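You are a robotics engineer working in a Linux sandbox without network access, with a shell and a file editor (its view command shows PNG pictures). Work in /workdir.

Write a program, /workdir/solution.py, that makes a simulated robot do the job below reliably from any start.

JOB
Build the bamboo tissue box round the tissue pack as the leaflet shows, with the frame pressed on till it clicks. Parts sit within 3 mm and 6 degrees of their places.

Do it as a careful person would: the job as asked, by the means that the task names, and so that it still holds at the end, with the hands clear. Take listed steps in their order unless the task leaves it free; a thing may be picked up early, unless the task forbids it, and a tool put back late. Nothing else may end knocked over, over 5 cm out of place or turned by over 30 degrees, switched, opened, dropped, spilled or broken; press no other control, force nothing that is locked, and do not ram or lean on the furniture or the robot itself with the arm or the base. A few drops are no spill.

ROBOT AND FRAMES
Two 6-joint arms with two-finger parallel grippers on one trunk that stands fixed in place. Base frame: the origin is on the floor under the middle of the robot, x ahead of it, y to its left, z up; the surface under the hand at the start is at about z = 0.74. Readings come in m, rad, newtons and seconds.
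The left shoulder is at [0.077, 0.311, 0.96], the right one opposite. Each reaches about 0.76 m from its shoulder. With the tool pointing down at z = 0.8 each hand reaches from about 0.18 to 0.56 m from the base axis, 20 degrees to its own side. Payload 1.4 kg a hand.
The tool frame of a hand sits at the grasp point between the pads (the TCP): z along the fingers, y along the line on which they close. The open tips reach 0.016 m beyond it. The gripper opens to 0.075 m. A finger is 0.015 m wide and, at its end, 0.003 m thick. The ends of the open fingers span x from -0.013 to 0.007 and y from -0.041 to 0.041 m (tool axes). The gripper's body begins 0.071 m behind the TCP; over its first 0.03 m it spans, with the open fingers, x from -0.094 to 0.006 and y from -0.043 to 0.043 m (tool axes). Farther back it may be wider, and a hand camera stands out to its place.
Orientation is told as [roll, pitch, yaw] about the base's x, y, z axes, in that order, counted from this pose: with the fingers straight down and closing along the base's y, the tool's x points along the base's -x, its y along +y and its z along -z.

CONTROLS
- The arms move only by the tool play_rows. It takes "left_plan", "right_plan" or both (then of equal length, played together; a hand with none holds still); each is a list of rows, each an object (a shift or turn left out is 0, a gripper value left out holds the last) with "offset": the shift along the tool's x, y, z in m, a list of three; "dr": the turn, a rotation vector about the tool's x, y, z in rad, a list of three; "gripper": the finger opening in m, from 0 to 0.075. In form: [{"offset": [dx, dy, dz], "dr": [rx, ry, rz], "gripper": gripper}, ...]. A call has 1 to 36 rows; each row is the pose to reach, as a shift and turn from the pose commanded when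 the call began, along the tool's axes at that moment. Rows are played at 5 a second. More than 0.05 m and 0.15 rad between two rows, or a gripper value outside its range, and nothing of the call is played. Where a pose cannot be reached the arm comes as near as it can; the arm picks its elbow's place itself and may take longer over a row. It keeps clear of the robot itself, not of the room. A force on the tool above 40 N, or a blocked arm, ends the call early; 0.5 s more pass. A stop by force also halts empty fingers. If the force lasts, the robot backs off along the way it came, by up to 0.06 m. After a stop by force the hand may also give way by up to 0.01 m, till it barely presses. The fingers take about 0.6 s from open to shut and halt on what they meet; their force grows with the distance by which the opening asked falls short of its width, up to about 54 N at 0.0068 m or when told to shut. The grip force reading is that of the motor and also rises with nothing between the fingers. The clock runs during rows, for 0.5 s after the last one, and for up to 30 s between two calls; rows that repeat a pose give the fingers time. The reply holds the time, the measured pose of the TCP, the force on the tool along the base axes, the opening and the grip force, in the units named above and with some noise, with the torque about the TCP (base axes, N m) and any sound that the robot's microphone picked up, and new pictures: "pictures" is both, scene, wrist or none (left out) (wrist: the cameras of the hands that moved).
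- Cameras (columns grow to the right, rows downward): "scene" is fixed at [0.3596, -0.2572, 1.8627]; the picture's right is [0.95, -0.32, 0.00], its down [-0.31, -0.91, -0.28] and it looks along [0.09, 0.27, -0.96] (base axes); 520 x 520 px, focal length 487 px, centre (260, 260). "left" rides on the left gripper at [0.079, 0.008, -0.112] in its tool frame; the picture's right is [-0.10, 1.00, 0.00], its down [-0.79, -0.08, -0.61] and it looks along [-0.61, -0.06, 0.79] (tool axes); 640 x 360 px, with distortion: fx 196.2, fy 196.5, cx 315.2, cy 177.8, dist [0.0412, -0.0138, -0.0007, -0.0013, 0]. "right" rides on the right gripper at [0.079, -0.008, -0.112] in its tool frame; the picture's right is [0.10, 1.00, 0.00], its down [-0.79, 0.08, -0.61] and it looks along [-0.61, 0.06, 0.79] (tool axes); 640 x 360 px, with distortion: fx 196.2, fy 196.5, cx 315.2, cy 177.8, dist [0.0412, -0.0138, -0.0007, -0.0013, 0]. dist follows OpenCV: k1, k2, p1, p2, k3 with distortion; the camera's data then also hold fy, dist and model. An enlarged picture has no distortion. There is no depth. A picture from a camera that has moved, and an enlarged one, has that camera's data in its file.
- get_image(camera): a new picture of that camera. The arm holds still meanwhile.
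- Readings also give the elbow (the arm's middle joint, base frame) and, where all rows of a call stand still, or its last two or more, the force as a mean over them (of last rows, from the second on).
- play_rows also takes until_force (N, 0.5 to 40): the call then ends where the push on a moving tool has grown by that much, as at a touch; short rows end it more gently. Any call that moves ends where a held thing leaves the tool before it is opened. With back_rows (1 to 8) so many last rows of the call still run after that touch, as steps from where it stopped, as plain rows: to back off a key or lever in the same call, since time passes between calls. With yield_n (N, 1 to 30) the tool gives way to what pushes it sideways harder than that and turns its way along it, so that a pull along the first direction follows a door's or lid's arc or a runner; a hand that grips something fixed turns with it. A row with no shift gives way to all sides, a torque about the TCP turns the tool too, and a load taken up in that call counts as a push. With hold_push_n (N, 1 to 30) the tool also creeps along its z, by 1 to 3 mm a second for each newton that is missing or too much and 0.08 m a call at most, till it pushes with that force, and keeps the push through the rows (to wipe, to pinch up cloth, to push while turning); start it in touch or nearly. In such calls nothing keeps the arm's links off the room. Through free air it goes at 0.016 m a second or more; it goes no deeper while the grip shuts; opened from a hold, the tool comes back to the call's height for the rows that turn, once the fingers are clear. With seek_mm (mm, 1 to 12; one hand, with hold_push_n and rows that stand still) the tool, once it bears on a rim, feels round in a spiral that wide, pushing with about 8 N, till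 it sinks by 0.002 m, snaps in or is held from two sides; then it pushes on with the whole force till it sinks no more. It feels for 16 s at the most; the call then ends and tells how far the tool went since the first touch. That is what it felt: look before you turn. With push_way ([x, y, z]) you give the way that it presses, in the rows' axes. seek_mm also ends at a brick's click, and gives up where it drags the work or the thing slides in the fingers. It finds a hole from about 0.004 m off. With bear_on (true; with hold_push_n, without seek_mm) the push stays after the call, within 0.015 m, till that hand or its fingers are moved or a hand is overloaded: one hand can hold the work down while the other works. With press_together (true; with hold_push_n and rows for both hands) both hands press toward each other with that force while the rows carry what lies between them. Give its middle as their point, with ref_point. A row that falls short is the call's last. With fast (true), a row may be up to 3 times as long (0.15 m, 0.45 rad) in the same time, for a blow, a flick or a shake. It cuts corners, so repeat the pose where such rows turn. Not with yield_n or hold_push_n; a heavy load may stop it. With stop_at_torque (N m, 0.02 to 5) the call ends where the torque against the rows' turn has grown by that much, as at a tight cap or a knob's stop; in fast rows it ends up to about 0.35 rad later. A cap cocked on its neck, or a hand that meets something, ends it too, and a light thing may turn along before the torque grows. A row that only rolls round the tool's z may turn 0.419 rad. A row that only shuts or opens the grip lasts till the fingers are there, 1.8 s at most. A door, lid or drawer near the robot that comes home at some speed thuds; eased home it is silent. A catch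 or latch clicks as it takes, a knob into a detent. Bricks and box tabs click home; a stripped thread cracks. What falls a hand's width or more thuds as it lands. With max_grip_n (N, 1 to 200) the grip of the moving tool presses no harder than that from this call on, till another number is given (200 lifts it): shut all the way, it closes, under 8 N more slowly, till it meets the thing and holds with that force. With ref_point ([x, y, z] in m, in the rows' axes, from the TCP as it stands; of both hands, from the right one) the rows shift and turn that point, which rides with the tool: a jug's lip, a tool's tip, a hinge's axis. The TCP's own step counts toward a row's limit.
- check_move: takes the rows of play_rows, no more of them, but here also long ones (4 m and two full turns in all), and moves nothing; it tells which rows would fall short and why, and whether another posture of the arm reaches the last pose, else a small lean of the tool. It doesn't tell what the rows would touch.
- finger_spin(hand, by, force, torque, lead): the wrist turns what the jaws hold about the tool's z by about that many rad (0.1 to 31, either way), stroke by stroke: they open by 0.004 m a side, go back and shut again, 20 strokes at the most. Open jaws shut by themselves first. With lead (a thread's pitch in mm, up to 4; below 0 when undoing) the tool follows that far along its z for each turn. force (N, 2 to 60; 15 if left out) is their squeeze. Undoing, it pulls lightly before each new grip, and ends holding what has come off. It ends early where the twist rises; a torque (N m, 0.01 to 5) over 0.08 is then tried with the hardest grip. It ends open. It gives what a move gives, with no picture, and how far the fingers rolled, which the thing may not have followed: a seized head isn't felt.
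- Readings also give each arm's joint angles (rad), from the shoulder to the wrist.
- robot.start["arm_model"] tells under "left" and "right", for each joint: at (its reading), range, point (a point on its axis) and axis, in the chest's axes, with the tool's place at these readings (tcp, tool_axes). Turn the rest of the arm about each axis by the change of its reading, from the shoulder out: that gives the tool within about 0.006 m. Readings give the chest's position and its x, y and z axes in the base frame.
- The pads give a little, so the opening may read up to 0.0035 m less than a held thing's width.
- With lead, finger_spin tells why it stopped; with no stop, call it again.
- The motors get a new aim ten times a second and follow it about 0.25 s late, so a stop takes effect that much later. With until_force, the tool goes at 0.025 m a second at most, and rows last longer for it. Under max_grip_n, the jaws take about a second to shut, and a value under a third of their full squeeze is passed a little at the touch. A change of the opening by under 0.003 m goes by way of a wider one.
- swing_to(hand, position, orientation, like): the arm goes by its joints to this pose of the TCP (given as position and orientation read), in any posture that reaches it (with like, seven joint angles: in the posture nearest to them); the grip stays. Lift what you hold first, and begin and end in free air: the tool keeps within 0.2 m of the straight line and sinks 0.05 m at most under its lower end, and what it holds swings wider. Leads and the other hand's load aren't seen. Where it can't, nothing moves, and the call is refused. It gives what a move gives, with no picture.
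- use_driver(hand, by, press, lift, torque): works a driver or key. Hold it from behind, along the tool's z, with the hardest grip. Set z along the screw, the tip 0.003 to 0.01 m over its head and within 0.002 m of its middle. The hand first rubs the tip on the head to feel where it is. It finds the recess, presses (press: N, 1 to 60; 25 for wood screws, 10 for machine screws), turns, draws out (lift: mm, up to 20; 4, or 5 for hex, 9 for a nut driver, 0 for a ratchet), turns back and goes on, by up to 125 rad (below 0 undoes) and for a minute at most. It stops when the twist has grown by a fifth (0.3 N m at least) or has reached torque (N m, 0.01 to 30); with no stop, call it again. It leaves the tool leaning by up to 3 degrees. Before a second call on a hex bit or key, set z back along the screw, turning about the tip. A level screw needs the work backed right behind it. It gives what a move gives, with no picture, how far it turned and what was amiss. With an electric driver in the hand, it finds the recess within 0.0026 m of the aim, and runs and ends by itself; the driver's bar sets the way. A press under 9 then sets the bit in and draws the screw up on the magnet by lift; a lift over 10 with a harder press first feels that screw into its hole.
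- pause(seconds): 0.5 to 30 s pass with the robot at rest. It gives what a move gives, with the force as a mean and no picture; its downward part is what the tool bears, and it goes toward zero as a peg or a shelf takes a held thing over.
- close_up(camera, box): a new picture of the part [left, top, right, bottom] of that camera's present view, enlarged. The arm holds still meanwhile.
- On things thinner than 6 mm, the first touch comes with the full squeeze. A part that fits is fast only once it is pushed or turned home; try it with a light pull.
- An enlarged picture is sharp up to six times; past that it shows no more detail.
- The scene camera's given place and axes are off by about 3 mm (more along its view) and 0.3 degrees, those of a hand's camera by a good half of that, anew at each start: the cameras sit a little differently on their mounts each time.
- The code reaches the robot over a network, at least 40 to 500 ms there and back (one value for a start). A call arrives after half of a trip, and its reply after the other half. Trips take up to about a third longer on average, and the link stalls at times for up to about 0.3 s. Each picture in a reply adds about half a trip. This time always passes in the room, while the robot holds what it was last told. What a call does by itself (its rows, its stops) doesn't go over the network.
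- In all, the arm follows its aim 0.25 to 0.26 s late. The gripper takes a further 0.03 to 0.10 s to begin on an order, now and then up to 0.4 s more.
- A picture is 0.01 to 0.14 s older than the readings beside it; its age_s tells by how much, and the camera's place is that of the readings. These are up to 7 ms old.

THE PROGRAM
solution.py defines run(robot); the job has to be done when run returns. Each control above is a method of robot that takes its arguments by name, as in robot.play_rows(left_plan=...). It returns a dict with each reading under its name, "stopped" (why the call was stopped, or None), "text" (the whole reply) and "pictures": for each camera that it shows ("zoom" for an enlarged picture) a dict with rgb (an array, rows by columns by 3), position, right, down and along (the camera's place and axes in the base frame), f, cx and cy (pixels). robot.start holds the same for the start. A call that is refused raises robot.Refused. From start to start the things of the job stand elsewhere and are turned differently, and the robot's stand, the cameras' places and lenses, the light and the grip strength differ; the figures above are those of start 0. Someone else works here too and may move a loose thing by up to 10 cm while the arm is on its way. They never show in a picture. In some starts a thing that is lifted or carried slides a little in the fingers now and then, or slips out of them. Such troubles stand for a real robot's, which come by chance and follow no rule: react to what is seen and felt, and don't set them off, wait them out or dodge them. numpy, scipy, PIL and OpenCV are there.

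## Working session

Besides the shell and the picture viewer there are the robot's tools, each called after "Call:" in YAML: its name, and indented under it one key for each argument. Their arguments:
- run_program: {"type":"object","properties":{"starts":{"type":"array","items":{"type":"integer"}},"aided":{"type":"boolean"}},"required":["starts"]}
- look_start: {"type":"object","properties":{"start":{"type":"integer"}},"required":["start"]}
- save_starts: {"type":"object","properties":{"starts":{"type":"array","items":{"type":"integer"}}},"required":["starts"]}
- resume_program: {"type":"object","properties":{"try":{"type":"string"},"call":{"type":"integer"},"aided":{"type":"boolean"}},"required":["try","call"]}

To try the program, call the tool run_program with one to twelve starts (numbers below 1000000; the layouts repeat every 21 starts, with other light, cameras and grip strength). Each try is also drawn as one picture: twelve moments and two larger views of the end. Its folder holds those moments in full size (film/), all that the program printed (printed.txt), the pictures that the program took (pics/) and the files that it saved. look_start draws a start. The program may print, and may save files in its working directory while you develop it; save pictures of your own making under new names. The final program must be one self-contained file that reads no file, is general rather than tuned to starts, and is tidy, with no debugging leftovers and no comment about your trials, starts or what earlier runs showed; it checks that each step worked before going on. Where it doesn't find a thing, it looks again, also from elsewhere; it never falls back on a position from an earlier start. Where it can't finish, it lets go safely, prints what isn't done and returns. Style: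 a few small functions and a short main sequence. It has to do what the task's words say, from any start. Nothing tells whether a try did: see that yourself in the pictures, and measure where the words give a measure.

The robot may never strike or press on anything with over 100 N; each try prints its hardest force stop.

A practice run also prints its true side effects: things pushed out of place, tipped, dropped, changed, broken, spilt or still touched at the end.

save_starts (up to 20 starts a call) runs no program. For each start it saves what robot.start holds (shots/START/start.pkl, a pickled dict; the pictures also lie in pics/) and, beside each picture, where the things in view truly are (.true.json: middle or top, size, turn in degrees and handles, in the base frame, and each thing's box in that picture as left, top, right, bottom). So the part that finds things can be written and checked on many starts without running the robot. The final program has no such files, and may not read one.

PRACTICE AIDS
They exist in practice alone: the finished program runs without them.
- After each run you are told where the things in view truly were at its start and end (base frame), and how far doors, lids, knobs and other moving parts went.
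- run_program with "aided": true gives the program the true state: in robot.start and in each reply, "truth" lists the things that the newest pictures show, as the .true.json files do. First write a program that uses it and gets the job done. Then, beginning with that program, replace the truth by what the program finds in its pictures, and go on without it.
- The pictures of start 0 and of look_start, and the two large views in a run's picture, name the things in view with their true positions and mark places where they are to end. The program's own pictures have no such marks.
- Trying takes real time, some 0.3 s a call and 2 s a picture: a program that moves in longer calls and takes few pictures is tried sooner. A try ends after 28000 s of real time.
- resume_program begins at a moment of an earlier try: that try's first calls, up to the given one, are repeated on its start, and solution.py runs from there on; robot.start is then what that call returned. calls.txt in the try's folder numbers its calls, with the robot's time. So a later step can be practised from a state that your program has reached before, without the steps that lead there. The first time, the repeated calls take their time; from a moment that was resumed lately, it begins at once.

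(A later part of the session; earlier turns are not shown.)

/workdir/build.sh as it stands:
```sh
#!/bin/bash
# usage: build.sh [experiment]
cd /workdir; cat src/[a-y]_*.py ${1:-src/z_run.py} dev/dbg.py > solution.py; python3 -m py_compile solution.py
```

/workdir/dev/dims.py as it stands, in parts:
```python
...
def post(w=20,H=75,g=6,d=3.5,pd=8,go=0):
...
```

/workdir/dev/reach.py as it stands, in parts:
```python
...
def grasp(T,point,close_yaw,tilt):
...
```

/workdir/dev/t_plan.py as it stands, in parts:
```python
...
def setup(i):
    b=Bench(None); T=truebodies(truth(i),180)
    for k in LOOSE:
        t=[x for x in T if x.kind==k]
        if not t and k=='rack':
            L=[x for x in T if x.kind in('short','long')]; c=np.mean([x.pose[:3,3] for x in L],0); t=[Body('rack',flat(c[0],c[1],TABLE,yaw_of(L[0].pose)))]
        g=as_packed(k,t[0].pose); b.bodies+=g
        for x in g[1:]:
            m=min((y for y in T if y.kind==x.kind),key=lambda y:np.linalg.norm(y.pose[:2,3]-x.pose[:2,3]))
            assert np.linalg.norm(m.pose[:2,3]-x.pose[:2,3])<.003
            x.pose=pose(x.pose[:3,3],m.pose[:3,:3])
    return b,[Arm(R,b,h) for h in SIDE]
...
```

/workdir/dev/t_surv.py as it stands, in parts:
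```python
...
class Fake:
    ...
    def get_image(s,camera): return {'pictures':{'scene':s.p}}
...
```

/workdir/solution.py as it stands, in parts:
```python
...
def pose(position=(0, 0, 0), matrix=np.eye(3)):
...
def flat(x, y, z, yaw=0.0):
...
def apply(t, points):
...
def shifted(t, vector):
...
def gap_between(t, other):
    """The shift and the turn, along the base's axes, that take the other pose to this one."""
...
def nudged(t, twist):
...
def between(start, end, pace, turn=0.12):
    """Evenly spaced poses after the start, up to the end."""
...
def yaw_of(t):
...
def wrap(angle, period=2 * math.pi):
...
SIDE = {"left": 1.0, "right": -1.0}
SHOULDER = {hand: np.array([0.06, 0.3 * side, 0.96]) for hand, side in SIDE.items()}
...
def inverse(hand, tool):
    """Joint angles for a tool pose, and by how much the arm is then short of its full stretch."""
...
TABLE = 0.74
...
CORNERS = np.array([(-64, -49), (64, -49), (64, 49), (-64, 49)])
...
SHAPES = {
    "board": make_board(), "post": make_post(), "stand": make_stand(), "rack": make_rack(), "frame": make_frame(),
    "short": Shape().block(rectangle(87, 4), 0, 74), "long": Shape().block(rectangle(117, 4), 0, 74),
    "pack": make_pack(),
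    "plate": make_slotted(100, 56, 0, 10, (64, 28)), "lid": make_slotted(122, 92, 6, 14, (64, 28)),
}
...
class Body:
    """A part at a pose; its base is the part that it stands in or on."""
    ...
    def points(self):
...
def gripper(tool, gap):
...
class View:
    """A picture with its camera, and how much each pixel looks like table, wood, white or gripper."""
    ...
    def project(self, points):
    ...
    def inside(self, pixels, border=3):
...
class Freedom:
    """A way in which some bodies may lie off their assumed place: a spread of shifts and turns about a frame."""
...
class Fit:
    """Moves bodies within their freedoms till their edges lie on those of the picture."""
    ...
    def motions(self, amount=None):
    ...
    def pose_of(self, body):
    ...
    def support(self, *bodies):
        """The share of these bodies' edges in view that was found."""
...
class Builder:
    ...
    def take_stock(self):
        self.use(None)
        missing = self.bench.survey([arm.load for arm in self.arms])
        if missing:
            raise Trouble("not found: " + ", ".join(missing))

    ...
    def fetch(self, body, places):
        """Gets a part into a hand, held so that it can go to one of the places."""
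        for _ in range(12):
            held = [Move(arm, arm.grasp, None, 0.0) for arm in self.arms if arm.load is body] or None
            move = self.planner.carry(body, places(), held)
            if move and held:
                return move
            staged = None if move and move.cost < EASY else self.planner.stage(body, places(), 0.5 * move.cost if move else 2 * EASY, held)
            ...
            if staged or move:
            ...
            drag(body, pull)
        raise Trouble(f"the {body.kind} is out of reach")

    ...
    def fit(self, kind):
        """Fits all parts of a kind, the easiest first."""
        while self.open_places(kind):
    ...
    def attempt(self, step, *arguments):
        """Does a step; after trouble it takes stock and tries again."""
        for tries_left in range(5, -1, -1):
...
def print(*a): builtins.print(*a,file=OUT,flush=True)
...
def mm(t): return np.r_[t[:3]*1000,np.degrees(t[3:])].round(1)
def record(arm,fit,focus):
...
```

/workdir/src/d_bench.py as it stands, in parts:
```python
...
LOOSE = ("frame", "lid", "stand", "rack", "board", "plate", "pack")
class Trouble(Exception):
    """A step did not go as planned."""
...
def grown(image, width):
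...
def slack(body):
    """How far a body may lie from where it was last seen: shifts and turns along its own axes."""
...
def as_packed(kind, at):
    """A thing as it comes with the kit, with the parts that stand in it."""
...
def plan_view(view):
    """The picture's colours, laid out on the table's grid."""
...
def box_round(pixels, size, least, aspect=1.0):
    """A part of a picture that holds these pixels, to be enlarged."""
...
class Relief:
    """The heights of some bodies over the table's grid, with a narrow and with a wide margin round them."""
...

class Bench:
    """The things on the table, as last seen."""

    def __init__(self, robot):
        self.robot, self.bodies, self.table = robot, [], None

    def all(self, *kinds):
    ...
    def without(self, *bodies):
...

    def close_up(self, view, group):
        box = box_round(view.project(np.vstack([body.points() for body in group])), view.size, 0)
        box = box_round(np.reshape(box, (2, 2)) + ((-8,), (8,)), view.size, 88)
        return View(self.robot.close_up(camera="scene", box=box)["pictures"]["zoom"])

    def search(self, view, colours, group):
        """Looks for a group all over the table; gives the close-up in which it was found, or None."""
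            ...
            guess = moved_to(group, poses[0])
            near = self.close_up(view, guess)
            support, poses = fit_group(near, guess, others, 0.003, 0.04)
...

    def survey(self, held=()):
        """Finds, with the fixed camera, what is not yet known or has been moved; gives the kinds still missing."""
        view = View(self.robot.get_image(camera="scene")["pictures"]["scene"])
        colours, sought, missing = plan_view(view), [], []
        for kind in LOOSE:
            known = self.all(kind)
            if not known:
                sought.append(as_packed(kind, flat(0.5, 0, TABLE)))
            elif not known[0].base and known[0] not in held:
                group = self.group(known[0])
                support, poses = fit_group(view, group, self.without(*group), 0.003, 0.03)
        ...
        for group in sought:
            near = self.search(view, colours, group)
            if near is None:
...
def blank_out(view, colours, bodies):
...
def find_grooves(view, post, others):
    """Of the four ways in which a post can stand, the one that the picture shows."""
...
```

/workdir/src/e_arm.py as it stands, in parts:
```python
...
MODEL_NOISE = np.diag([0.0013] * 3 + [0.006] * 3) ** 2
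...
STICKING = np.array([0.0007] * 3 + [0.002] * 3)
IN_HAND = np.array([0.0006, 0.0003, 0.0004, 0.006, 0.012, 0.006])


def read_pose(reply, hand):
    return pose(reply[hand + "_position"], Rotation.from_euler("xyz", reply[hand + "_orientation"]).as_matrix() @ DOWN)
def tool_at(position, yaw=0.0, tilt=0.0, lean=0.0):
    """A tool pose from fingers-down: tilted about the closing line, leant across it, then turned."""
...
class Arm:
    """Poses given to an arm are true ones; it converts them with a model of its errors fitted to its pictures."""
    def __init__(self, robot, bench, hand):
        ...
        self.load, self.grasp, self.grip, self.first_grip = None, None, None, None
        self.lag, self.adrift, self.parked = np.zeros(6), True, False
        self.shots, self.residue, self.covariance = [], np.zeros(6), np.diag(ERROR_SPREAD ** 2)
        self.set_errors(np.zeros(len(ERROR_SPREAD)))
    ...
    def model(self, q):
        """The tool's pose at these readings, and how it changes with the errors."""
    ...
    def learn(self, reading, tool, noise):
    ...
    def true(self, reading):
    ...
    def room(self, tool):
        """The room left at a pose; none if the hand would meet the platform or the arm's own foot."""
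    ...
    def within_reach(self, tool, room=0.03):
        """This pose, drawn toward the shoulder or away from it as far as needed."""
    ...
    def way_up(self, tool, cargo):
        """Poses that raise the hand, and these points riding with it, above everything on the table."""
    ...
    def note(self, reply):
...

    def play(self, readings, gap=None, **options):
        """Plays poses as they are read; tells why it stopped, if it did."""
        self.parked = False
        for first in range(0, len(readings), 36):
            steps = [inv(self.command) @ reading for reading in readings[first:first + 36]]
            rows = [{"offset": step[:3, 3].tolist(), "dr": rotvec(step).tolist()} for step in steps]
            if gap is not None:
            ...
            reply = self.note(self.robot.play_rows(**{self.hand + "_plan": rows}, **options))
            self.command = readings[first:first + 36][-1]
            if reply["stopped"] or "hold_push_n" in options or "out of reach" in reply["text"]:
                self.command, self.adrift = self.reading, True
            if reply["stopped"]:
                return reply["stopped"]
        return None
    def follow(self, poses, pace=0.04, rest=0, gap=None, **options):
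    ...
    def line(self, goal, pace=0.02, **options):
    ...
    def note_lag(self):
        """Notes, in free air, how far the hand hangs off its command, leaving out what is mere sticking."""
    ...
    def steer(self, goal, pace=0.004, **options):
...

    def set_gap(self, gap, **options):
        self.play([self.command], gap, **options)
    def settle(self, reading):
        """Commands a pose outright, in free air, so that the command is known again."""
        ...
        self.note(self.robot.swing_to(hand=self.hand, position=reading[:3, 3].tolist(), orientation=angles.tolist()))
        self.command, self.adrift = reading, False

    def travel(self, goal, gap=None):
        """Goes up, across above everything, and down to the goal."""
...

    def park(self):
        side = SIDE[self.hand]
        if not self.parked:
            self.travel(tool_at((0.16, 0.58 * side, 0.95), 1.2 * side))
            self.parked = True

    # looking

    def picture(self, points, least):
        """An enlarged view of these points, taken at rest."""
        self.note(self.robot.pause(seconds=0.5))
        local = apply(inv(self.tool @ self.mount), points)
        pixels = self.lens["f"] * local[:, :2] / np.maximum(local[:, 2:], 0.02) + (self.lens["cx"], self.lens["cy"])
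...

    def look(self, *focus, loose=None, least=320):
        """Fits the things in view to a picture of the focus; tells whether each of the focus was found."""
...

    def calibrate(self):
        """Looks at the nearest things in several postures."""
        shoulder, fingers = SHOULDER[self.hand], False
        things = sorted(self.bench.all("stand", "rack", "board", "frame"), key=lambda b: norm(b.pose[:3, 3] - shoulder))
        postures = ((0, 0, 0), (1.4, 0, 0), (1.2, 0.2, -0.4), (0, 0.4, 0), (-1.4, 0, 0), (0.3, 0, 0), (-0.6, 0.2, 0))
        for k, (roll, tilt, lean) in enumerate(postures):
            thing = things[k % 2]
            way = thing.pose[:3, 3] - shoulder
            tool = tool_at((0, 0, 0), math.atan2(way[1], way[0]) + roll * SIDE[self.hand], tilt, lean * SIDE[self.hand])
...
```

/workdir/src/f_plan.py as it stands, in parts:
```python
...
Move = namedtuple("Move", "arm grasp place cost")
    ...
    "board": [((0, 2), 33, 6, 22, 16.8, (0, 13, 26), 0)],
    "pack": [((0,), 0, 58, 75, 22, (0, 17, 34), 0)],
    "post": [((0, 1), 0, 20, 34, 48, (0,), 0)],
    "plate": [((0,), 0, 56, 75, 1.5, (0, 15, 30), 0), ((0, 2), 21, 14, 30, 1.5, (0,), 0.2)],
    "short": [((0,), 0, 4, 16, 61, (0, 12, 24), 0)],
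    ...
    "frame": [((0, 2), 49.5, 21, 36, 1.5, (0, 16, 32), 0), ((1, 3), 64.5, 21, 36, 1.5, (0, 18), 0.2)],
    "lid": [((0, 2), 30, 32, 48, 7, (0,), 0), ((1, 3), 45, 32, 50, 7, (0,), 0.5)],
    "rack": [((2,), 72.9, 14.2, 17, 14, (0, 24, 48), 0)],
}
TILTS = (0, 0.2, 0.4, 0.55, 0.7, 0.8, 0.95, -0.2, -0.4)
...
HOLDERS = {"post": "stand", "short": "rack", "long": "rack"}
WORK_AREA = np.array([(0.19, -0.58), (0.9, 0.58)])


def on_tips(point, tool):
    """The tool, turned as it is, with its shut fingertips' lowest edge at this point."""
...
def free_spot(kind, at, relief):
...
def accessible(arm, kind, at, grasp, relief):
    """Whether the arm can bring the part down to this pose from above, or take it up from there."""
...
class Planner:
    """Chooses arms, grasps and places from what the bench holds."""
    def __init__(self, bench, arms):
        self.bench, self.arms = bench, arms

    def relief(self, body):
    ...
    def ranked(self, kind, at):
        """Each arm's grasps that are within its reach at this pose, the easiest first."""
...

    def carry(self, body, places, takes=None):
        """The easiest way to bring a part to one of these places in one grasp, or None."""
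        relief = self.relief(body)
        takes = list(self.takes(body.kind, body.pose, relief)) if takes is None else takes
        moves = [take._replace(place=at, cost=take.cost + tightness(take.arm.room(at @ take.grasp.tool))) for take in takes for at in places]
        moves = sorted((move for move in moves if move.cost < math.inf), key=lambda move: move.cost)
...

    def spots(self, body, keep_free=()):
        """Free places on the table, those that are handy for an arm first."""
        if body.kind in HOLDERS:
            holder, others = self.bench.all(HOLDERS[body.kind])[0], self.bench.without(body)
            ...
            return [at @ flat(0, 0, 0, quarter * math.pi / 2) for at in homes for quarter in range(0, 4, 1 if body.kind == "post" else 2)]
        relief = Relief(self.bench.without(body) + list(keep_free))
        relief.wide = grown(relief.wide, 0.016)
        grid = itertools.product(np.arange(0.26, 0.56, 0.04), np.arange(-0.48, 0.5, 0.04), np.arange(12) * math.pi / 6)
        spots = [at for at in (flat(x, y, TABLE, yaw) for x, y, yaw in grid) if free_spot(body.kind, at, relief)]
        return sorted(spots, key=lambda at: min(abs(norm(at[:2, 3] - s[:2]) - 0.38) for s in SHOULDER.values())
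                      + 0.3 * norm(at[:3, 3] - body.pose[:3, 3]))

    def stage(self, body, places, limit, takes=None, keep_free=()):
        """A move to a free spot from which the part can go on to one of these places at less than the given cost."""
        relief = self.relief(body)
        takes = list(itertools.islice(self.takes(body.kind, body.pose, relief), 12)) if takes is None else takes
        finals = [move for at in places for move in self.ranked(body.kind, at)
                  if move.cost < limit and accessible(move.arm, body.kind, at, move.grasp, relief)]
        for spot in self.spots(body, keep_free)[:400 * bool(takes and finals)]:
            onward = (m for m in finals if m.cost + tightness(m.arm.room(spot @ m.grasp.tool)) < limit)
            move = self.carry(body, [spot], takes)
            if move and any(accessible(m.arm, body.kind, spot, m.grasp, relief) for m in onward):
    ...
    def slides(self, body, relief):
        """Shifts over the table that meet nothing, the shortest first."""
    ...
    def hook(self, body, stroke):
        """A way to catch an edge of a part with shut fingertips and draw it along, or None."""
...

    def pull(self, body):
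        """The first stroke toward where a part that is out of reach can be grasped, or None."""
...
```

View /tmp/m.png

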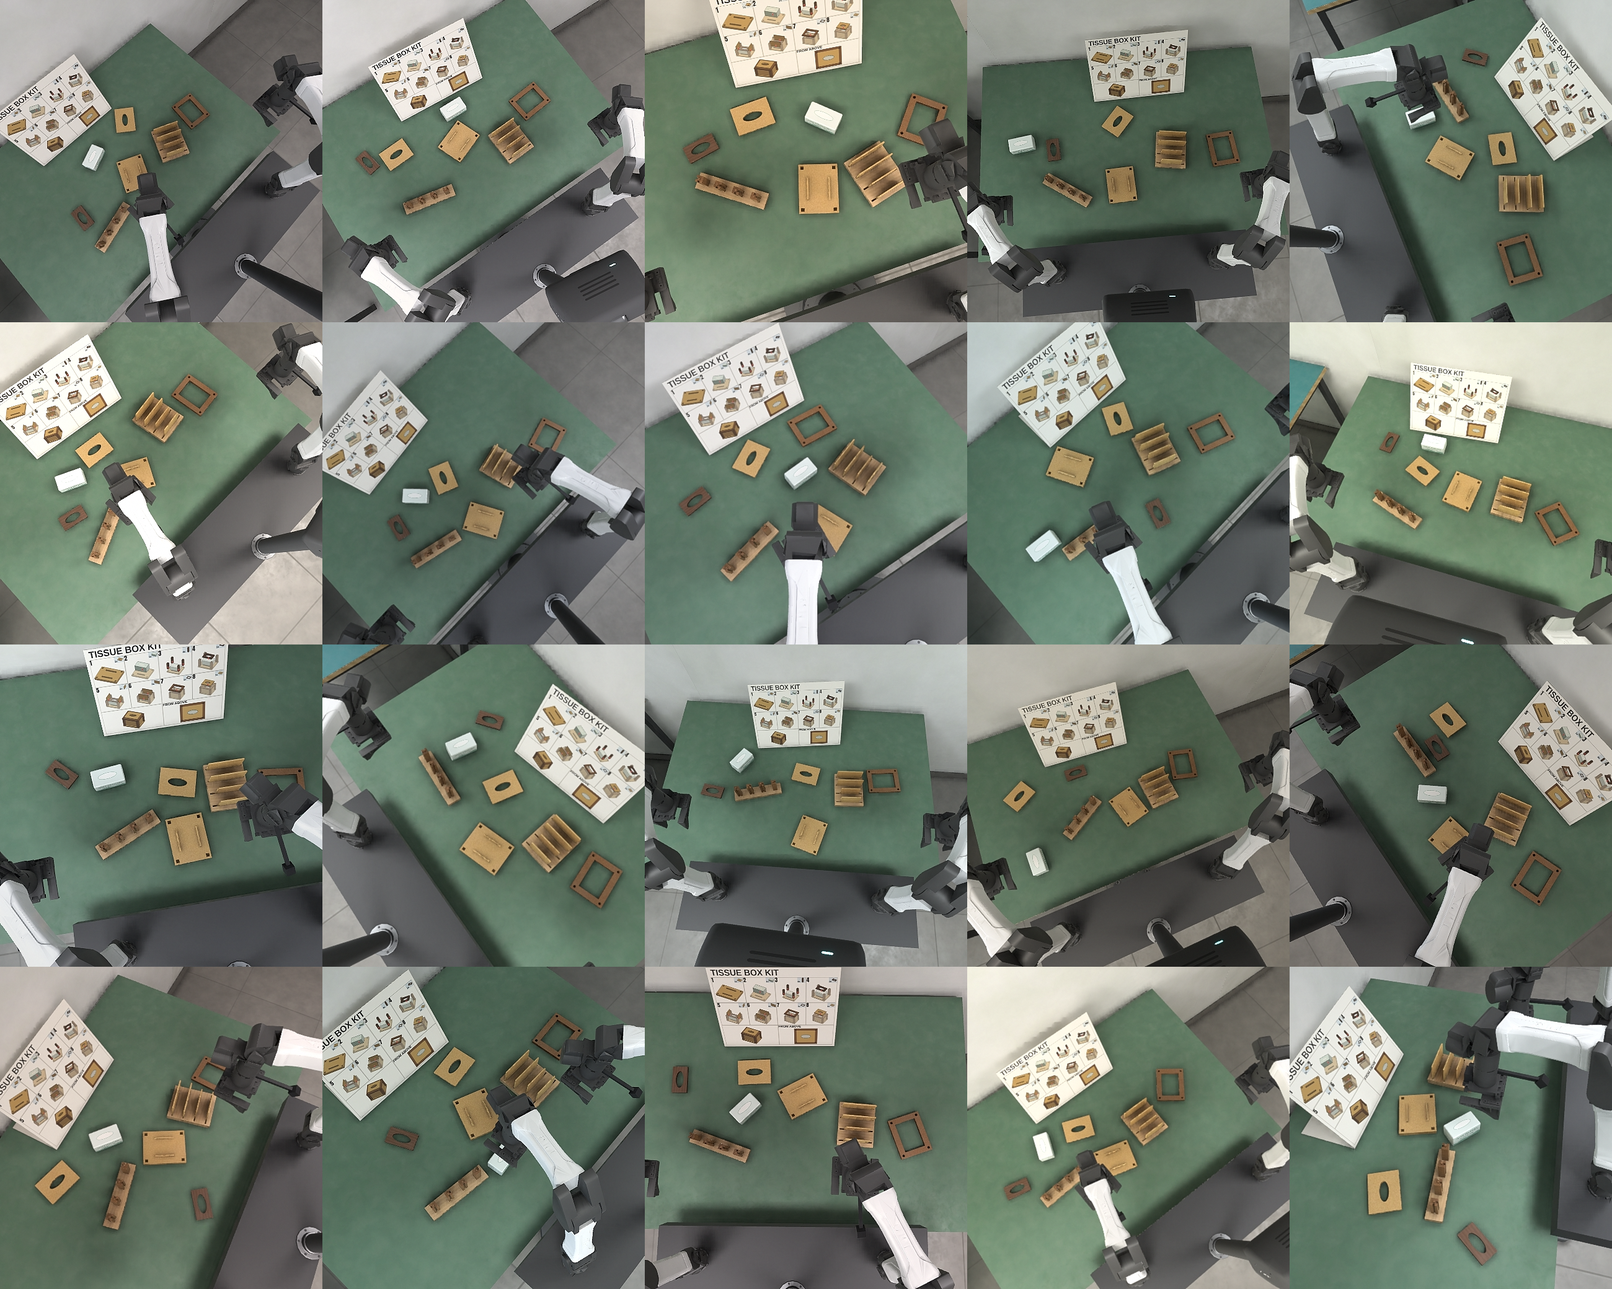

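```bash
cd /workdir && python3 - <<'EOF'
import re
def sub(fn, old, new):
    s=open(fn).read(); assert s.count(old)==1,(fn,old,s.count(old)); open(fn,'w').write(s.replace(old,new))

# ---- bench
f='src/d_bench.py'
sub(f,'''class Bench:
    """The things on the table, as last seen."""

    def __init__(self, robot):
        self.robot, self.bodies, self.table = robot, [], None
''','''class Overhead:
    """The fixed camera."""

    def __init__(self, robot):
        self.robot, self.view = robot, None

    def overview(self):
        self.view = View(self.robot.get_image(camera="scene")["pictures"]["scene"])
        return self.view

    def picture(self, points):
        pixels = self.view.project(points)
        box = box_round(np.vstack([pixels - 8, pixels + 8]), self.view.size, 88)
        return View(self.robot.close_up(camera="scene", box=box)["pictures"]["zoom"])


class Bench:
    """The things on the table, as last seen."""

    def __init__(self):
        self.bodies = []
''')
sub(f,'''    def close_up(self, view, group):
        box = box_round(view.project(np.vstack([body.points() for body in group])), view.size, 0)
        box = box_round(np.reshape(box, (2, 2)) + ((-8,), (8,)), view.size, 88)
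        return View(self.robot.close_up(camera="scene", box=box)["pictures"]["zoom"])

    def search(self, view, colours, group):''','''    def search(self, camera, view, colours, group):''')
sub(f,'near = self.close_up(view, guess)','near = camera.picture(np.vstack([body.points() for body in guess]))')
sub(f,'''    def survey(self, held=()):
        """Finds, with the fixed camera, what is not yet known or has been moved; gives the kinds still missing."""
        view = View(self.robot.get_image(camera="scene")["pictures"]["scene"])
        colours, sought, missing = plan_view(view), [], []
        for kind in LOOSE:
            known = self.all(kind)
            if not known:
                sought.append(as_packed(kind, flat(0.5, 0, TABLE)))
            elif not known[0].base and known[0] not in held:
''','''    def survey(self, camera, kinds):
        """Finds those of these things that are not yet known or have been moved; gives the kinds still missing."""
        view = camera.overview()
        colours, sought, missing = plan_view(view), [], []
        blank_out(view, colours, [body for body in self.bodies if (body.base or body).kind not in kinds and body.pose[2, 3] < TABLE + 0.02])
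        for kind in kinds:
            known = self.all(kind)
            if not known:
                sought.append(as_packed(kind, flat(0.5, 0, TABLE)))
            else:
''')
sub(f,'near = self.search(view, colours, group)','near = self.search(camera, view, colours, group)')

# ---- arm
f='src/e_arm.py'
sub(f,'''IN_HAND = np.array([0.0006, 0.0003, 0.0004, 0.006, 0.012, 0.006])
''','''IN_HAND = np.array([0.0006, 0.0003, 0.0004, 0.006, 0.012, 0.006])
SLID, PUSHED = np.array([0.004, 0.0003, 0.004, 0.006, 0.1, 0.006]), np.array([0.012, 0.012, 0, 0, 0, 0.15])
PARKS = {"back": (0.01, 0.58, 0.97), "aside": (0.2, 0.72, 0.97), "laden": (0.29, 0.47, 0.93)}
''')
sub(f,'''        self.lag, self.adrift, self.parked = np.zeros(6), True, False
''','''        self.lag, self.adrift, self.parked, self.view = np.zeros(6), True, None, None
''')
sub(f,'''        self.parked = False
        for first in range(0, len(readings), 36):
            steps = [inv(self.command) @ reading for reading in readings[first:first + 36]]
''','''        self.parked = None
        for first in range(0, len(readings), 36):
            way = [self.command] + readings[first:first + 36]
            steps = [inv(self.command) @ reading for reading in way[1:]]
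''')
sub(f,'''            self.command = readings[first:first + 36][-1]
            if reply["stopped"] or "hold_push_n" in options or "out of reach" in reply["text"]:
                self.command, self.adrift = self.reading, True
            if reply["stopped"]:
''','''            self.command = way[-1]
            if reply["stopped"] or "out of reach" in reply["text"]:
                passed = [t for pair in zip(way, way[1:]) for t in between(*pair, 0.0005, 0.005)]
                self.command, self.adrift = min(passed, key=lambda t: norm(gap_between(t, self.reading) / STICKING)), True
            self.check_hold()
            if reply["stopped"]:
''')
sub(f,'''    def play(self, readings,''','''    def closed_on(self, grasp):
        return max(0.001, grasp.width - 0.006) < self.gap < grasp.width + 0.004

    def check_hold(self):
        if self.load and not self.closed_on(self.grasp):
            body, self.load = self.load, None
            raise Trouble(f"the {body.kind} slipped out")

    def play(self, readings,''')
sub(f,'''    def set_gap(self''','''    def feel(self, goal, force):
        """Steers on till something holds the hand; a stop from which it gets on again was mere friction."""
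        for _ in range(4):
            start = self.reading
            if not self.steer(goal, until_force=force):
                return True
            if norm(self.reading[:3, 3] - start[:3, 3]) < 0.002:
                break
        return False

    def set_gap(self''')
sub(f,'''        self.command, self.adrift = reading, False
''','''        self.command, self.adrift = reading, False
''')
sub(f,'''    def park(self):
        side = SIDE[self.hand]
        if not self.parked:
            self.travel(tool_at((0.16, 0.58 * side, 0.95), 1.2 * side))
            self.parked = True
''','''    def park(self, place="back"):
        position = np.array(PARKS["laden" if self.load else place]) * (1, SIDE[self.hand], 1)
        out = position - SHOULDER[self.hand]
        if self.parked != place:
            self.travel(tool_at(position, math.atan2(out[1], out[0])))
            self.parked = place
''')
sub(f,'''    def picture(self, points, least):
        """An enlarged view of these points, taken at rest."""
        self.note(self.robot.pause(seconds=0.5))
''','''    def overview(self):
        return self.picture(apply(self.tool @ self.mount, [Z]), 640)

    def picture(self, points, least=160):
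        """An enlarged view of these points, taken at rest."""
        self.note(self.robot.pause(seconds=0.5))
        self.check_hold()
''')
s=open(f).read()
a=s.index('    def look(self, *focus'); b=s.index('    def calibrate(self):')
s=s[:a]+'''    def fit(self, view, things, doubt, loose):
        """Fits the things and the part in hand; the first freedom stands for the error in the hand's own pose."""
        tool, held = self.tool, [self.load] if self.load else []
        freedoms = [Freedom(things, pose(tool[:3, 3]), doubt)]
        freedoms += [Freedom(self.bench.group(body), body.pose, loose.get(body, slack(body))) for body in things]
        freedoms += [Freedom(held, tool, loose.get(body, IN_HAND)) for body in held]
        return Fit(view, things + held + gripper(tool, self.gap), freedoms)

    def look(self, *focus, loose=(), least=320):
        """Fits the things in view to a picture of the focus; tells whether each of the focus was found."""
        view = self.picture(np.vstack([body.points() for body in focus]), least)
        tool, rates, loose = self.tool, self.model(inverse(self.hand, self.reading)[0])[1], dict(loose)
        in_view = [body.base or body for body in self.bench.bodies if body in focus or view.inside(view.project(body.points()), -30).any()]
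        things = [body for body in self.bench.without(self.load) if (body.base or body) in in_view]
        things.sort(key=lambda body: body.base is not None)
        doubt = np.linalg.cholesky(rates @ self.covariance @ rates.T + MODEL_NOISE)
        if self.load:
            self.load.pose = tool @ self.first_grip
        fit = self.fit(view, things, doubt, loose)
        for body in [body for body in focus if not body.base and body not in loose]:
            group, wider = self.bench.group(body), {**loose, body: SLID if body is self.load else PUSHED}
            if body is self.load or fit.support(*group) < 0.8:
                other = self.fit(view, things, doubt, wider)
                print("   wide", body.kind, round(fit.support(*group), 2), round(other.support(*group), 2), round(other.score - fit.score, 1), mm(gap_between(inv(tool) @ other.pose_of(body), inv(tool) @ body.pose)))  # DEBUG
                if other.support(*group) > fit.support(*group) + 0.1 and other.score > fit.score + 3:
                    print("SHIFTED", body.kind)  # DEBUG
                    fit, loose = other, wider
        record(self, fit, focus)  # DEBUG
        if any(fit.support(*self.bench.group(body)) < (0.3 if body is self.load else 0.45) for body in focus):
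            return False
        back = inv(fit.motions()[0])
        found = [body for body in things if body in focus or not body.base and fit.support(*self.bench.group(body)) > 0.45]
        for body, at in [(body, back @ fit.pose_of(body)) for body in found]:
            self.bench.shift(body, at)
        if things:
            self.learn(self.reading, back @ tool, doubt @ inv(fit.information)[:6, :6] @ doubt.T)
        if self.load:
            self.grip = inv(tool) @ fit.pose_of(self.load)
            self.first_grip = self.grip if self.load in loose else self.first_grip
            self.load.pose = self.tool @ self.grip
        self.view, view.camera = view, self.tool @ self.mount
        return True

'''+s[b:]
open(f,'w').write(s)
sub(f,'''        shoulder, fingers = SHOULDER[self.hand], False
        things = sorted(self.bench.all("stand", "rack", "board", "frame"), key=lambda b: norm(b.pose[:3, 3] - shoulder))
''','''        shoulder, fingers = SHOULDER[self.hand], False
        things = self.bench.all("stand", "rack", "board", "frame") or self.bench.bodies
        things = sorted(things, key=lambda body: norm(body.pose[:3, 3] - shoulder))[:2]
''')
sub(f,'''        for k, (roll, tilt, lean) in enumerate(postures):
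            thing = things[k % 2]
''','''        for (roll, tilt, lean), thing in zip(postures, itertools.cycle(things)):
''')

# ---- planner
f='src/f_plan.py'
sub(f,'"pack": [((0,), 0, 58, 75,','"pack": [((0,), 0, 58, 71,')
sub(f,'"plate": [((0,), 0, 56, 75,','"plate": [((0,), 0, 56, 66,')
sub(f,'"lid": [((0, 2), 30, 32, 48, 7, (0,), 0), ((1, 3), 45, 32, 50, 7, (0,), 0.5)],','"lid": [((0, 2), 30, 32, 48, 7.5, (0,), 0), ((1, 3), 45, 32, 50, 7.5, (0,), 0.5)],')
sub(f,'''    "rack": [((2,), 72.9, 14.2, 17, 14, (0, 24, 48), 0)],
''','''    "rack": [((0, 2), 72.9, 14.2, 17, 14, (0, 24, 48), 0)],
    "stand": [((0,), 0, 50, 66, 6, (0, 55, 100), 0)],
''')
sub(f,'''        self.bench, self.arms = bench, arms
''','''        self.bench, self.arms, self.site = bench, arms, flat(*HANDIEST, TABLE, math.pi / 4)

    def choose_site(self):
        """Finds the handiest place for the box that the stand and the rack leave free."""
        relief = Relief(self.bench.all(*HOLDERS.values()))
        relief.wide = grown(relief.wide, 0.02)
        shifts = sorted(itertools.product(np.arange(0, 0.13, 0.01), np.arange(-0.14, 0.15, 0.01)), key=norm)
        sites = (flat(*(HANDIEST + shift), TABLE, math.pi / 4) for shift in shifts)
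        self.site = next((at for at in sites if free_spot("board", at, relief)), self.site)

    def on_site(self, body):
        relief = Relief([body])
        relief.wide = grown(relief.wide, 0.012)
        return not free_spot("board", self.site, relief)
''')
sub(f,'''WORK_AREA = np.array([(0.19, -0.58), (0.9, 0.58)])
''','''WORK_AREA = np.array([(0.19, -0.58), (0.9, 0.58)])
HANDIEST = np.array([0.3, 0.0])
''')
sub(f,'''    def spots(self, body, keep_free=()):
        """Free places on the table, those that are handy for an arm first."""
''','''    def spots(self, body):
        """Free places in a part's holder or on the table, those that are handy for an arm first."""
''')
sub(f,'relief = Relief(self.bench.without(body) + list(keep_free))','relief = Relief(self.bench.without(body))')
sub(f,'''        spots = [at for at in (flat(x, y, TABLE, yaw) for x, y, yaw in grid) if free_spot(body.kind, at, relief)]
''','''        spots = [flat(x, y, TABLE, yaw) for x, y, yaw in grid if norm(self.site[:2, 3] - (x, y)) > 0.21]
        spots = [at for at in spots if free_spot(body.kind, at, relief)]
''')
sub(f,'def stage(self, body, places, limit, takes=None, keep_free=()):','def stage(self, body, places, limit, takes):')
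sub(f,'''        takes = list(itertools.islice(self.takes(body.kind, body.pose, relief), 12)) if takes is None else takes
''','')
sub(f,'''        for spot in self.spots(body, keep_free)[:400 * bool(takes and finals)]:''','''        for spot in self.spots(body)[:400] if takes and finals else ():''')
sub(f,'move = self.carry(body, [spot], takes)','move = self.carry(body, [spot], takes[:12])')
s=open(f).read()
a=s.index('    def pull(self, body):')
s=s[:a]+'''    def nearer(self, body):
        """Shifts of a part, or of its holder, that bring it within reach: into easy reach if possible."""
        group = self.bench.group(body.base or body)
        others = self.bench.without(*group)
        for limit, shift in itertools.product((0.6, 1.0, 1.5), self.slides(group[0], Relief(others))):
            moves = [move for move in self.ranked(body.kind, shifted(body.pose, shift)) if move.cost < limit]
            relief = moves and Relief(others + [Body(b.kind, shifted(b.pose, shift)) for b in group if b is not body])
            if any(accessible(move.arm, body.kind, move.place, move.grasp, relief) for move in moves):
                yield shift

    def pull(self, body):
        """The first stroke toward where a part that is out of reach can be grasped, or None."""
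        return next(filter(None, (self.hook(body, shift * min(1.0, 0.07 / norm(shift))) for shift in self.nearer(body))), None)

    def tow(self, holder, shifts):
        """A move that slides a stand or a rack by the first of these shifts that an arm can manage, or None."""
        takes, relief = list(self.takes(holder.kind, holder.pose, Relief(self.bench.without(holder)))), self.relief(holder)
        for shift in shifts if takes else ():
            way = between(holder.pose, shifted(holder.pose, shift), 0.02)
            move = self.carry(holder, way[-1:], takes)
            if move and all(move.arm.fits(at @ move.grasp.tool, move.grasp.gap, relief) for at in way):
                return move
        return None
'''
open(f,'w').write(s)
sub(f,'''    def carry(self, body, places, takes=None):
        """The easiest way to bring a part to one of these places in one grasp, or None."""
        relief = self.relief(body)
        takes = list(self.takes(body.kind, body.pose, relief)) if takes is None else takes
''','''    def holds(self, body):
        """The grasp in which a part is held, or else those in which it can be taken."""
        held = [Move(arm, arm.grasp, None, 0.0) for arm in self.arms if arm.load is body]
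        return held or list(self.takes(body.kind, body.pose, self.relief(body)))

    def carry(self, body, places, takes):
        """The easiest way to bring a part to one of these places in one grasp, or None."""
        relief = self.relief(body)
''')
EOF
cat > src/g_steps.py <<'EOF'


# ---------------------------------------------------------------- handling one part

SQUEEZE = {"pack": 20}
NOTHING = np.zeros((0, 3))
SETTLED = (0.002, 0.002, 0.002, 0.02, 0.02, 0.04)

# For each seat, in mm: its depth, how far a try pushes past its rim, and the play along and across the part.
Seat = namedtuple("Seat", "depth probe along across")
FREE = 9
SEATS = {"pack": Seat(6, 7, FREE, 1.5), "post": Seat(10, 7, 1.1, 1.1), "plate": Seat(0, 2, FREE, FREE),
         "short": Seat(75, 5.5, 2, 0.6), "long": Seat(75, 5.5, 2, 0.6), "frame": Seat(8, 5, 1.5, 1.5), "lid": Seat(6, 6, 2, 2)}


def entry_height(kind, base):
    """How far above its place a part is clear of all that guides it."""
    return 0.0 if base is None else 0.014 if base.kind == "rack" else SEATS[kind].depth / 1000


def unguided(kind):
    """Whether nothing but the aim sets a part along, and across, its seat."""
    return np.array(SEATS[kind][2:]) == FREE


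def above(arm, tool, height):
    raised = arm.within_reach(shifted(tool, Z * height), 0.01)
    if raised is None:
        raise Trouble("no room above")
    return raised


def must_see(arm, *bodies, **options):
    if not arm.look(*bodies, **options):
        raise Trouble(f"the {bodies[0].kind} is not where it was")


def hover(arm, body, hold, gap):
    """Brings the hand over a pose on a part, looking at it from high up and again from near."""
    for least in (400, 320):
        way = arm.way_up(body.pose @ hold, NOTHING)
        if way is None or arm.room(way[0]) < 0 or not arm.fits(way[0], gap, Relief(arm.bench.without(*arm.bench.group(body)))):
            raise Trouble(f"the {body.kind} has been moved")
        if least == 400:
            arm.travel(way[-1], gap=gap)
            must_see(arm, body.base or body, least=least)
        else:
            arm.follow(way[:1:-1] or way[-1:], pace=0.02, rest=1)
            arm.note_lag()
            must_see(arm, body, least=least)


def descend(arm, body, hold):
    goal = body.pose @ hold
    arm.steer(above(arm, goal, 0.024))
    if not arm.feel(goal, 12) and norm(gap_between(arm.tool, goal)[:3]) > 0.002:
        raise Trouble(f"the fingers met something above the {body.kind}")
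    print("   at", mm(gap_between(arm.tool, goal)))  # DEBUG


def check_grooves(arm, post):
    found = find_grooves(arm.view, post, arm.bench.without(post) + gripper(arm.tool, arm.gap))
    if abs(wrap(yaw_of(found) - yaw_of(post.pose))) > 1:
        post.pose = found
        raise Trouble("the post faces another way")


def grip(arm, body, grasp):
    hover(arm, body, grasp.tool, grasp.gap)
    if body.kind == "post":
        check_grooves(arm, body)
    descend(arm, body, grasp.tool)
    arm.set_gap(0.0, max_grip_n=SQUEEZE.get(body.kind, 200))
    if not arm.closed_on(grasp):
        arm.set_gap(grasp.gap)
        raise Trouble(f"the fingers did not close on the {body.kind}")
    arm.grasp = grasp


def pick(body, move):
    arm, lift = move.arm, entry_height(body.kind, body.base) + 0.008
    grip(arm, body, move.grasp)
    miss = gap_between(inv(arm.tool) @ body.pose @ move.grasp.tool, np.eye(4)) * (1, 0, 1, 0, 1, 0)
    arm.grip = arm.first_grip = nudged(np.eye(4), miss) @ inv(move.grasp.tool)
    arm.load, body.base = body, None
    arm.line(shifted(arm.true(arm.command), Z * lift), pace=0.005)
    arm.look(body)


def release(arm):
    arm.load = None
    arm.set_gap(arm.grasp.gap)
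    arm.line(above(arm, arm.tool, 0.03), pace=0.01)


def set_down(arm, place):
    body = arm.load
    arm.travel(above(arm, place @ inv(arm.grip), 0.015))
    arm.look(body)
    arm.feel(shifted(place, -Z * 0.002) @ inv(arm.grip), 8)
    if body.points()[:, 2].min() > TABLE + 0.005 + 0.006 * (body.kind == "lid"):
        raise Trouble(f"something lies under the {body.kind}")
    release(arm)
    body.pose = flat(*body.pose[:2, 3], TABLE, yaw_of(body.pose))
    must_see(arm, body, loose={body: PUSHED / 4})


class Search:
    """Guesses at how far a seat lies off the aim (along, across, turned), weighed by the tries that missed it."""

    def __init__(self, kind):
        half, seat = np.vstack(SHAPES[kind].corners).max(axis=0), SEATS[kind]
        rows = [(1000 / seat.along * np.array([1, 0, s * half[1]]), 1000 / seat.across * np.array([0, 1, s * half[0]])) for s in (-1, 1)]
        self.play = np.vstack(rows)
        self.guesses = np.random.default_rng(0).standard_t(3, (800, 3)) * (0.0005, 0.0005, 0.005)
        self.guesses[0], self.weights = 0, np.ones(800)

    def fits(self, offset):
        return np.abs((self.guesses - offset) @ self.play.T).max(axis=1) < 1

    def best(self):
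        if (self.weights == 1).all():
            return np.zeros(3)
        return max(self.guesses, key=lambda guess: self.weights @ self.fits(guess) - norm(guess[:2]) * 1000)

    def missed(self, offset):
        self.weights *= np.where(self.fits(offset), 0.15, 0.99)


def lower_in(arm, base, place):
    """Tries about a seat till the part in hand sinks into it."""
    body, search, trim = arm.load, Search(arm.load.kind), np.zeros(3)
    entry = entry_height(body.kind, base)
    foot = np.vstack(body.shape.corners) * (1, 1, 0)

    def goal(height, offset=(0, 0, 0)):
        return base.pose @ place @ flat(offset[0], offset[1], height, offset[2]) @ inv(arm.grip)

    def miss():
        return gap_between(inv(base.pose @ place) @ body.pose, np.eye(4))[[0, 1, 5]]

    def sinks(height, offset, **options):
        arm.steer(goal(height, offset), **options)
        top = apply(inv(base.pose @ place) @ body.pose, foot)[:, 2].max()
        print("   down", round(height * 1000), "top", round(top * 1000, 1), "off", mm(np.r_[offset[:2], 0, 0, 0, offset[2]])[[0, 1, 5]], mm(gap_between(inv(base.pose @ place) @ body.pose, np.eye(4))), arm.force)  # DEBUG
        return top < max(height, 0) + 0.003

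    arm.travel(above(arm, goal(entry), 0.025))
    must_see(arm, base, body)
    for attempt in range(12):
        arm.steer(goal(entry + 0.005))
        arm.note_lag()
        if attempt % 3 == 0:
            must_see(arm, base, body)
        offset = search.best() + trim
        arm.steer(goal(entry + 0.002, offset))
        tried = miss()
        print("   tried", mm(np.r_[tried[:2], 0, 0, 0, tried[2]])[[0, 1, 5]], "grip", mm(gap_between(arm.grip, inv(arm.grasp.tool))))  # DEBUG
        if sinks(entry - SEATS[body.kind].probe / 1000, offset) and (sinks(-0.002, offset, until_force=15) or body.kind == "frame"):
            off = miss()[:2] * unguided(body.kind)
            if norm(off) < 0.001 + 0.0001 * attempt:
                return
            trim[:2] -= 0.7 * off
        else:
            search.missed(tried)
        arm.steer(goal(entry + 0.005, offset))
        if arm.adrift:
            arm.settle(arm.command)
    raise Trouble(f"the {body.kind} does not go in")


def sits_well(arm, body, place):
    """Looks at a part that has been let go, if need be from farther up too."""
    base, leeway = body.base, 0.002 if unguided(body.kind).any() else 0.003
    for rise in (0, 0.03):
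        if rise:
            arm.line(above(arm, arm.tool, rise), pace=0.01)
        body.pose = base.pose @ place
        seen = arm.look(base, body, loose={body: SETTLED})
        miss = gap_between(inv(base.pose) @ body.pose, place)
        print("SEATED", body.kind, seen, mm(miss))  # DEBUG
        if seen and norm(miss[:2]) < leeway and abs(miss[2]) < 0.003 and norm(miss[3:]) < 0.06:
            body.pose = base.pose @ place
            return True
    return False


def seat(arm, at, base):
    body, place = arm.load, inv(base.pose) @ at
    lower_in(arm, base, place)
    release(arm)
    body.base = base
    if not sits_well(arm, body, place) and body.kind != "frame":
        body.base = None
        raise Trouble(f"the {body.kind} does not sit in its place")


def drag(body, pull):
    arm, hold = pull.arm, inv(body.pose) @ pull.tool
    hover(arm, body, hold, 0.0)
    descend(arm, body, hold)
    arm.feel(shifted(body.pose @ hold, pull.stroke), 20)
    arm.line(above(arm, arm.tool, 0.03), pace=0.01)
    body.pose = shifted(body.pose, pull.stroke * (1 - 0.014 / norm(pull.stroke)))
    must_see(arm, body, loose={body: PUSHED}, least=480)


def tow(holder, move):
    arm, shift = move.arm, move.place[:3, 3] - holder.pose[:3, 3]
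    grip(arm, holder, move.grasp)
    start = arm.tool
    arm.feel(shifted(holder.pose @ move.grasp.tool, shift), 18)
    arm.bench.shift(holder, shifted(holder.pose, gap_between(arm.tool, start)[:3] * (1, 1, 0)))
    release(arm)
    must_see(arm, holder, loose={holder: PUSHED / 4}, least=400)


def press(arm, body, hold):
    """Presses on a part with shut fingertips; the soft arm turns the depth of the command into force."""
    hover(arm, body, hold, 0.0)
    arm.steer(shifted(body.pose @ hold, Z * 0.004))
    arm.steer(shifted(body.pose @ hold, -Z * 0.015), pace=0.002, rest=2)
    arm.line(above(arm, body.pose @ hold, 0.02))
EOF
cat > src/h_build.py <<'EOF'


# ---------------------------------------------------------------- the leaflet's steps

# For each kind of part, in the leaflet's order: its places on the board, each with the poses that fill it.
PLACES = {
    "pack": [[flat(0, 0, 0.016, k * math.pi) for k in (0, 1)]],
    "post": [[flat(x / 1000, y / 1000, 0.016, k * math.pi / 2)] for k, (x, y) in enumerate(CORNERS)],
    "plate": [[flat(0, 0, 0.066, k * math.pi) for k in (0, 1)]],
    "short": [[flat(x, 0, 0.016, k * math.pi / 2) for k in (1, 3)] for x in (-0.064, 0.064)],
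    "long": [[flat(0, y, 0.016, k * math.pi) for k in (0, 1)] for y in (-0.049, 0.049)],
    "frame": [[flat(0, 0, 0.091, k * math.pi) for k in (0, 1)]],
    "lid": [[flat(0, 0, 0.097, k * math.pi) for k in (0, 1)]],
}
RAILS = ((0, 0.0495), (0, -0.0495), (0.0645, 0), (-0.0645, 0))
LOOKOUTS = ((0.4, 0.2, -0.4), (0.4, 0.36, 0.3), (0.36, 0.05, -0.8))
EASY = 0.7


class Builder:
    def __init__(self, robot):
        self.robot, self.bench, self.overhead = robot, Bench(), Overhead(robot)
        self.arms = [Arm(robot, self.bench, hand) for hand in SIDE]
        self.planner = Planner(self.bench, self.arms)
        self.homes = {}

    @property
    def board(self):
        return self.bench.all("board")[0]

    @property
    def loads(self):
        return [arm.load for arm in self.arms if arm.load]

    def use(self, arm):
        for other in self.arms:
            if other is not arm and not other.parked:
                other.park()
        return arm

    def cameras(self):
        """The cameras in the order in which they are tried, each once the arms are placed for it."""
        for place in ("back", "aside"):
            for arm in self.arms:
                arm.park(place)
            yield self.overhead
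        for arm, (x, y, yaw) in itertools.product([arm for arm in self.arms if not arm.load], LOOKOUTS):
            self.calibrate(arm)
            side = SIDE[arm.hand]
            self.use(arm).travel(arm.within_reach(tool_at((x, y * side, 0.99), yaw * side, 0.75)))
            yield arm

    def take_stock(self):
        missing = [kind for kind in LOOSE if not any(body.base or body in self.loads for body in self.bench.all(kind))]
        for camera in self.cameras():
            missing = self.bench.survey(camera, missing)
            print("SURVEY missing", missing)  # DEBUG
            if not missing:
                return
        unknown = [kind for kind in missing if not self.bench.all(kind)]
        if unknown:
            raise Trouble("not found: " + ", ".join(unknown))

    def calibrate(self, arm):
        if len(arm.shots) < 3:
            self.use(arm).calibrate()

    def find_kit(self):
        if not self.bench.bodies:
            self.take_stock()
        for arm in self.arms:
            self.calibrate(arm)

    def put_aside(self, move):
        body = self.use(move.arm).load
        if body.kind in HOLDERS:
            seat(move.arm, move.place, self.bench.all(HOLDERS[body.kind])[0])
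        else:
            set_down(move.arm, move.place)

    def take(self, body, move):
        if self.use(move.arm).load is not body:
            pick(body, move)

    def draw_near(self, body):
        """Drags a part that is out of reach, or tows its holder."""
        move = self.planner.tow(body.base, self.planner.nearer(body)) if body.base else self.planner.pull(body)
        if move is None:
            raise Trouble(f"the {body.kind} is out of reach")
        self.use(move.arm)
        if body.base:
            print("TOW", move.arm.hand, mm(gap_between(move.place, body.base.pose)))  # DEBUG
            self.homes.setdefault(body.base, body.base.pose)
            tow(body.base, move)
        else:
            print("PULL", move.arm.hand, move.stroke * 1000, round(math.acos(min(1, -move.tool[2, 2])), 2))  # DEBUG
            drag(body, move)

    def fetch(self, body, places):
        """Gets a part into a hand, held so that it can go to one of the places."""
        for _ in range(12):
            takes = self.planner.holds(body)
            move = self.planner.carry(body, places(), takes)
            if move and body in self.loads:
                return move
            staged = None if move and move.cost < EASY else self.planner.stage(body, places(), 0.5 * move.cost if move else 2 * EASY, takes)
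            print("PLAN", body.kind, *[m and (m.arm.hand, round(float(m.cost), 2), m.grasp.tool[:3, 3] * 1000, round(math.acos(min(1, -m.grasp.tool[2, 2])), 2)) for m in (move, staged)])  # DEBUG
            if staged or move:
                self.take(body, staged or move)
                if staged:
                    self.put_aside(staged)
            elif takes and takes[0].cost < EASY:
                break
            else:
                self.draw_near(body)
        raise Trouble(f"no grasp brings the {body.kind} to its place")

    def clear_site(self):
        self.planner.choose_site()
        for body in self.bench.all("pack", "plate", "frame", "lid"):
            if body in self.loads or self.planner.on_site(body):
                places = [self.planner.site @ at for at in PLACES[body.kind][0]]
                move = self.planner.stage(body, places, EASY, self.planner.holds(body))
                if move is None:
                    raise Trouble(f"no spot is free for the {body.kind}")
                print("CLEAR", body.kind, move.place[:2, 3])  # DEBUG
                self.take(body, move)
                self.put_aside(move)

    def lay_board(self):
        if self.board not in self.loads:
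            self.clear_site()
        self.put_aside(self.fetch(self.board, lambda: [self.planner.site @ flat(0, 0, 0, k * math.pi) for k in (0, 1)]))

    def open_places(self, kind):
        filled = [inv(self.board.pose) @ body.pose for body in self.bench.all(kind) if body.base is self.board]
        return [self.board.pose @ at for place in PLACES[kind] for at in place
                if all(norm(at[:3, 3] - other[:3, 3]) > 0.02 for other in filled)]

    def ease(self, body):
        move = self.planner.carry(body, self.open_places(body.kind), self.planner.holds(body))
        return -math.inf if body in self.loads or not body.base else move.cost if move else math.inf

    def fit(self, kind):
        """Fits all parts of a kind, the easiest first."""
        while self.open_places(kind):
            print("=====", kind)  # DEBUG
            body = min((body for body in self.bench.all(kind) if body.base is not self.board), key=self.ease)
            move = self.fetch(body, lambda: self.open_places(kind))
            move.arm.heard = ""
            seat(self.use(move.arm), move.place, self.board)

    def click_frame(self):
        """Presses on the frame's rails in turn unless it has been heard to click."""
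        frame = self.bench.all("frame")[0]
        place = min(PLACES["frame"][0], key=lambda at: norm(gap_between(self.board.pose @ at, frame.pose)))
        for x, y in RAILS + ((None, None),):
            if any(sound in arm.heard for arm in self.arms for sound in ("snap", "click")):
                break
            if x is None:
                print("The frame has been pressed all round, but no click was heard.")
                break
            holds = [on_tips(np.array([x, y, 0.012]), tool_at((0, 0, 0), k * math.pi / 2)) for k in range(4)]
            arm, hold = max(itertools.product(self.arms, holds), key=lambda pair: pair[0].room(frame.pose @ pair[1]))
            print("PRESS", x, y)  # DEBUG
            press(self.use(arm), frame, hold)
        frame.pose = self.board.pose @ place

    def put_back_holders(self):
        for holder, home in self.homes.items():
            shift = home[:3, 3] - holder.pose[:3, 3]
            if norm(shift) > 0.02:
                move = self.planner.tow(holder, (shift * share for share in (1, 0.9, 0.8, 0.7, 0.6)))
                if move is None:
                    raise Trouble(f"the {holder.kind} cannot be pushed back")
                print("TOW back", move.arm.hand, mm(gap_between(move.place, holder.pose)))  # DEBUG
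                self.use(move.arm)
                tow(holder, move)

    def attempt(self, step, *arguments):
        """Does a step; after trouble it takes stock and tries again."""
        for tries_left in range(7, -1, -1):
            try:
                if tries_left < 7:
                    self.take_stock()
                return step(*arguments)
            except (Trouble, self.robot.Refused) as trouble:
                print("TROUBLE", trouble)  # DEBUG
                if not tries_left:
                    raise Trouble(str(trouble)) from trouble

    def withdraw(self):
        """Puts down what is still in a hand and takes both hands clear."""
        for body in self.loads:
            takes = self.planner.holds(body)
            move = next(filter(None, (self.planner.carry(body, [spot], takes) for spot in self.planner.spots(body))), None)
            if move is None:
                raise Trouble(f"no spot is free for the {body.kind}")
            self.put_aside(move)
        self.use(None)
EOF
cat > src/z_run.py <<'EOF'


def run(robot):
    builder = Builder(robot)
    steps = {"find the kit": (builder.find_kit,), "lay the floor board": (builder.lay_board,),
             "set the tissue pack": (builder.fit, "pack"), "plug in the posts": (builder.fit, "post"),
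             "lay the press plate": (builder.fit, "plate"), "slide in the short panels": (builder.fit, "short"),
             "slide in the long panels": (builder.fit, "long"), "set the frame": (builder.fit, "frame"),
             "press the frame home": (builder.click_frame,), "set the lid": (builder.fit, "lid")}
    try:
        for name in list(steps):
            builder.attempt(*steps[name])
            del steps[name]
    except Trouble as trouble:
        print(f"Stopped, as {trouble}. Not done: {', '.join(steps)}.")
    for step in (builder.withdraw, builder.put_back_holders, builder.withdraw):
        try:
            builder.attempt(step)
        except Trouble as trouble:
            print(f"Not tidied up, as {trouble}.")
EOF
sed -i 's/b=Bench(None)/b=Bench()/' dev/t_plan.py; ./build.sh; python3 -m pyflakes solution.py 2>&1 | head
```

```text
python3.13: No module named pyflakes
```

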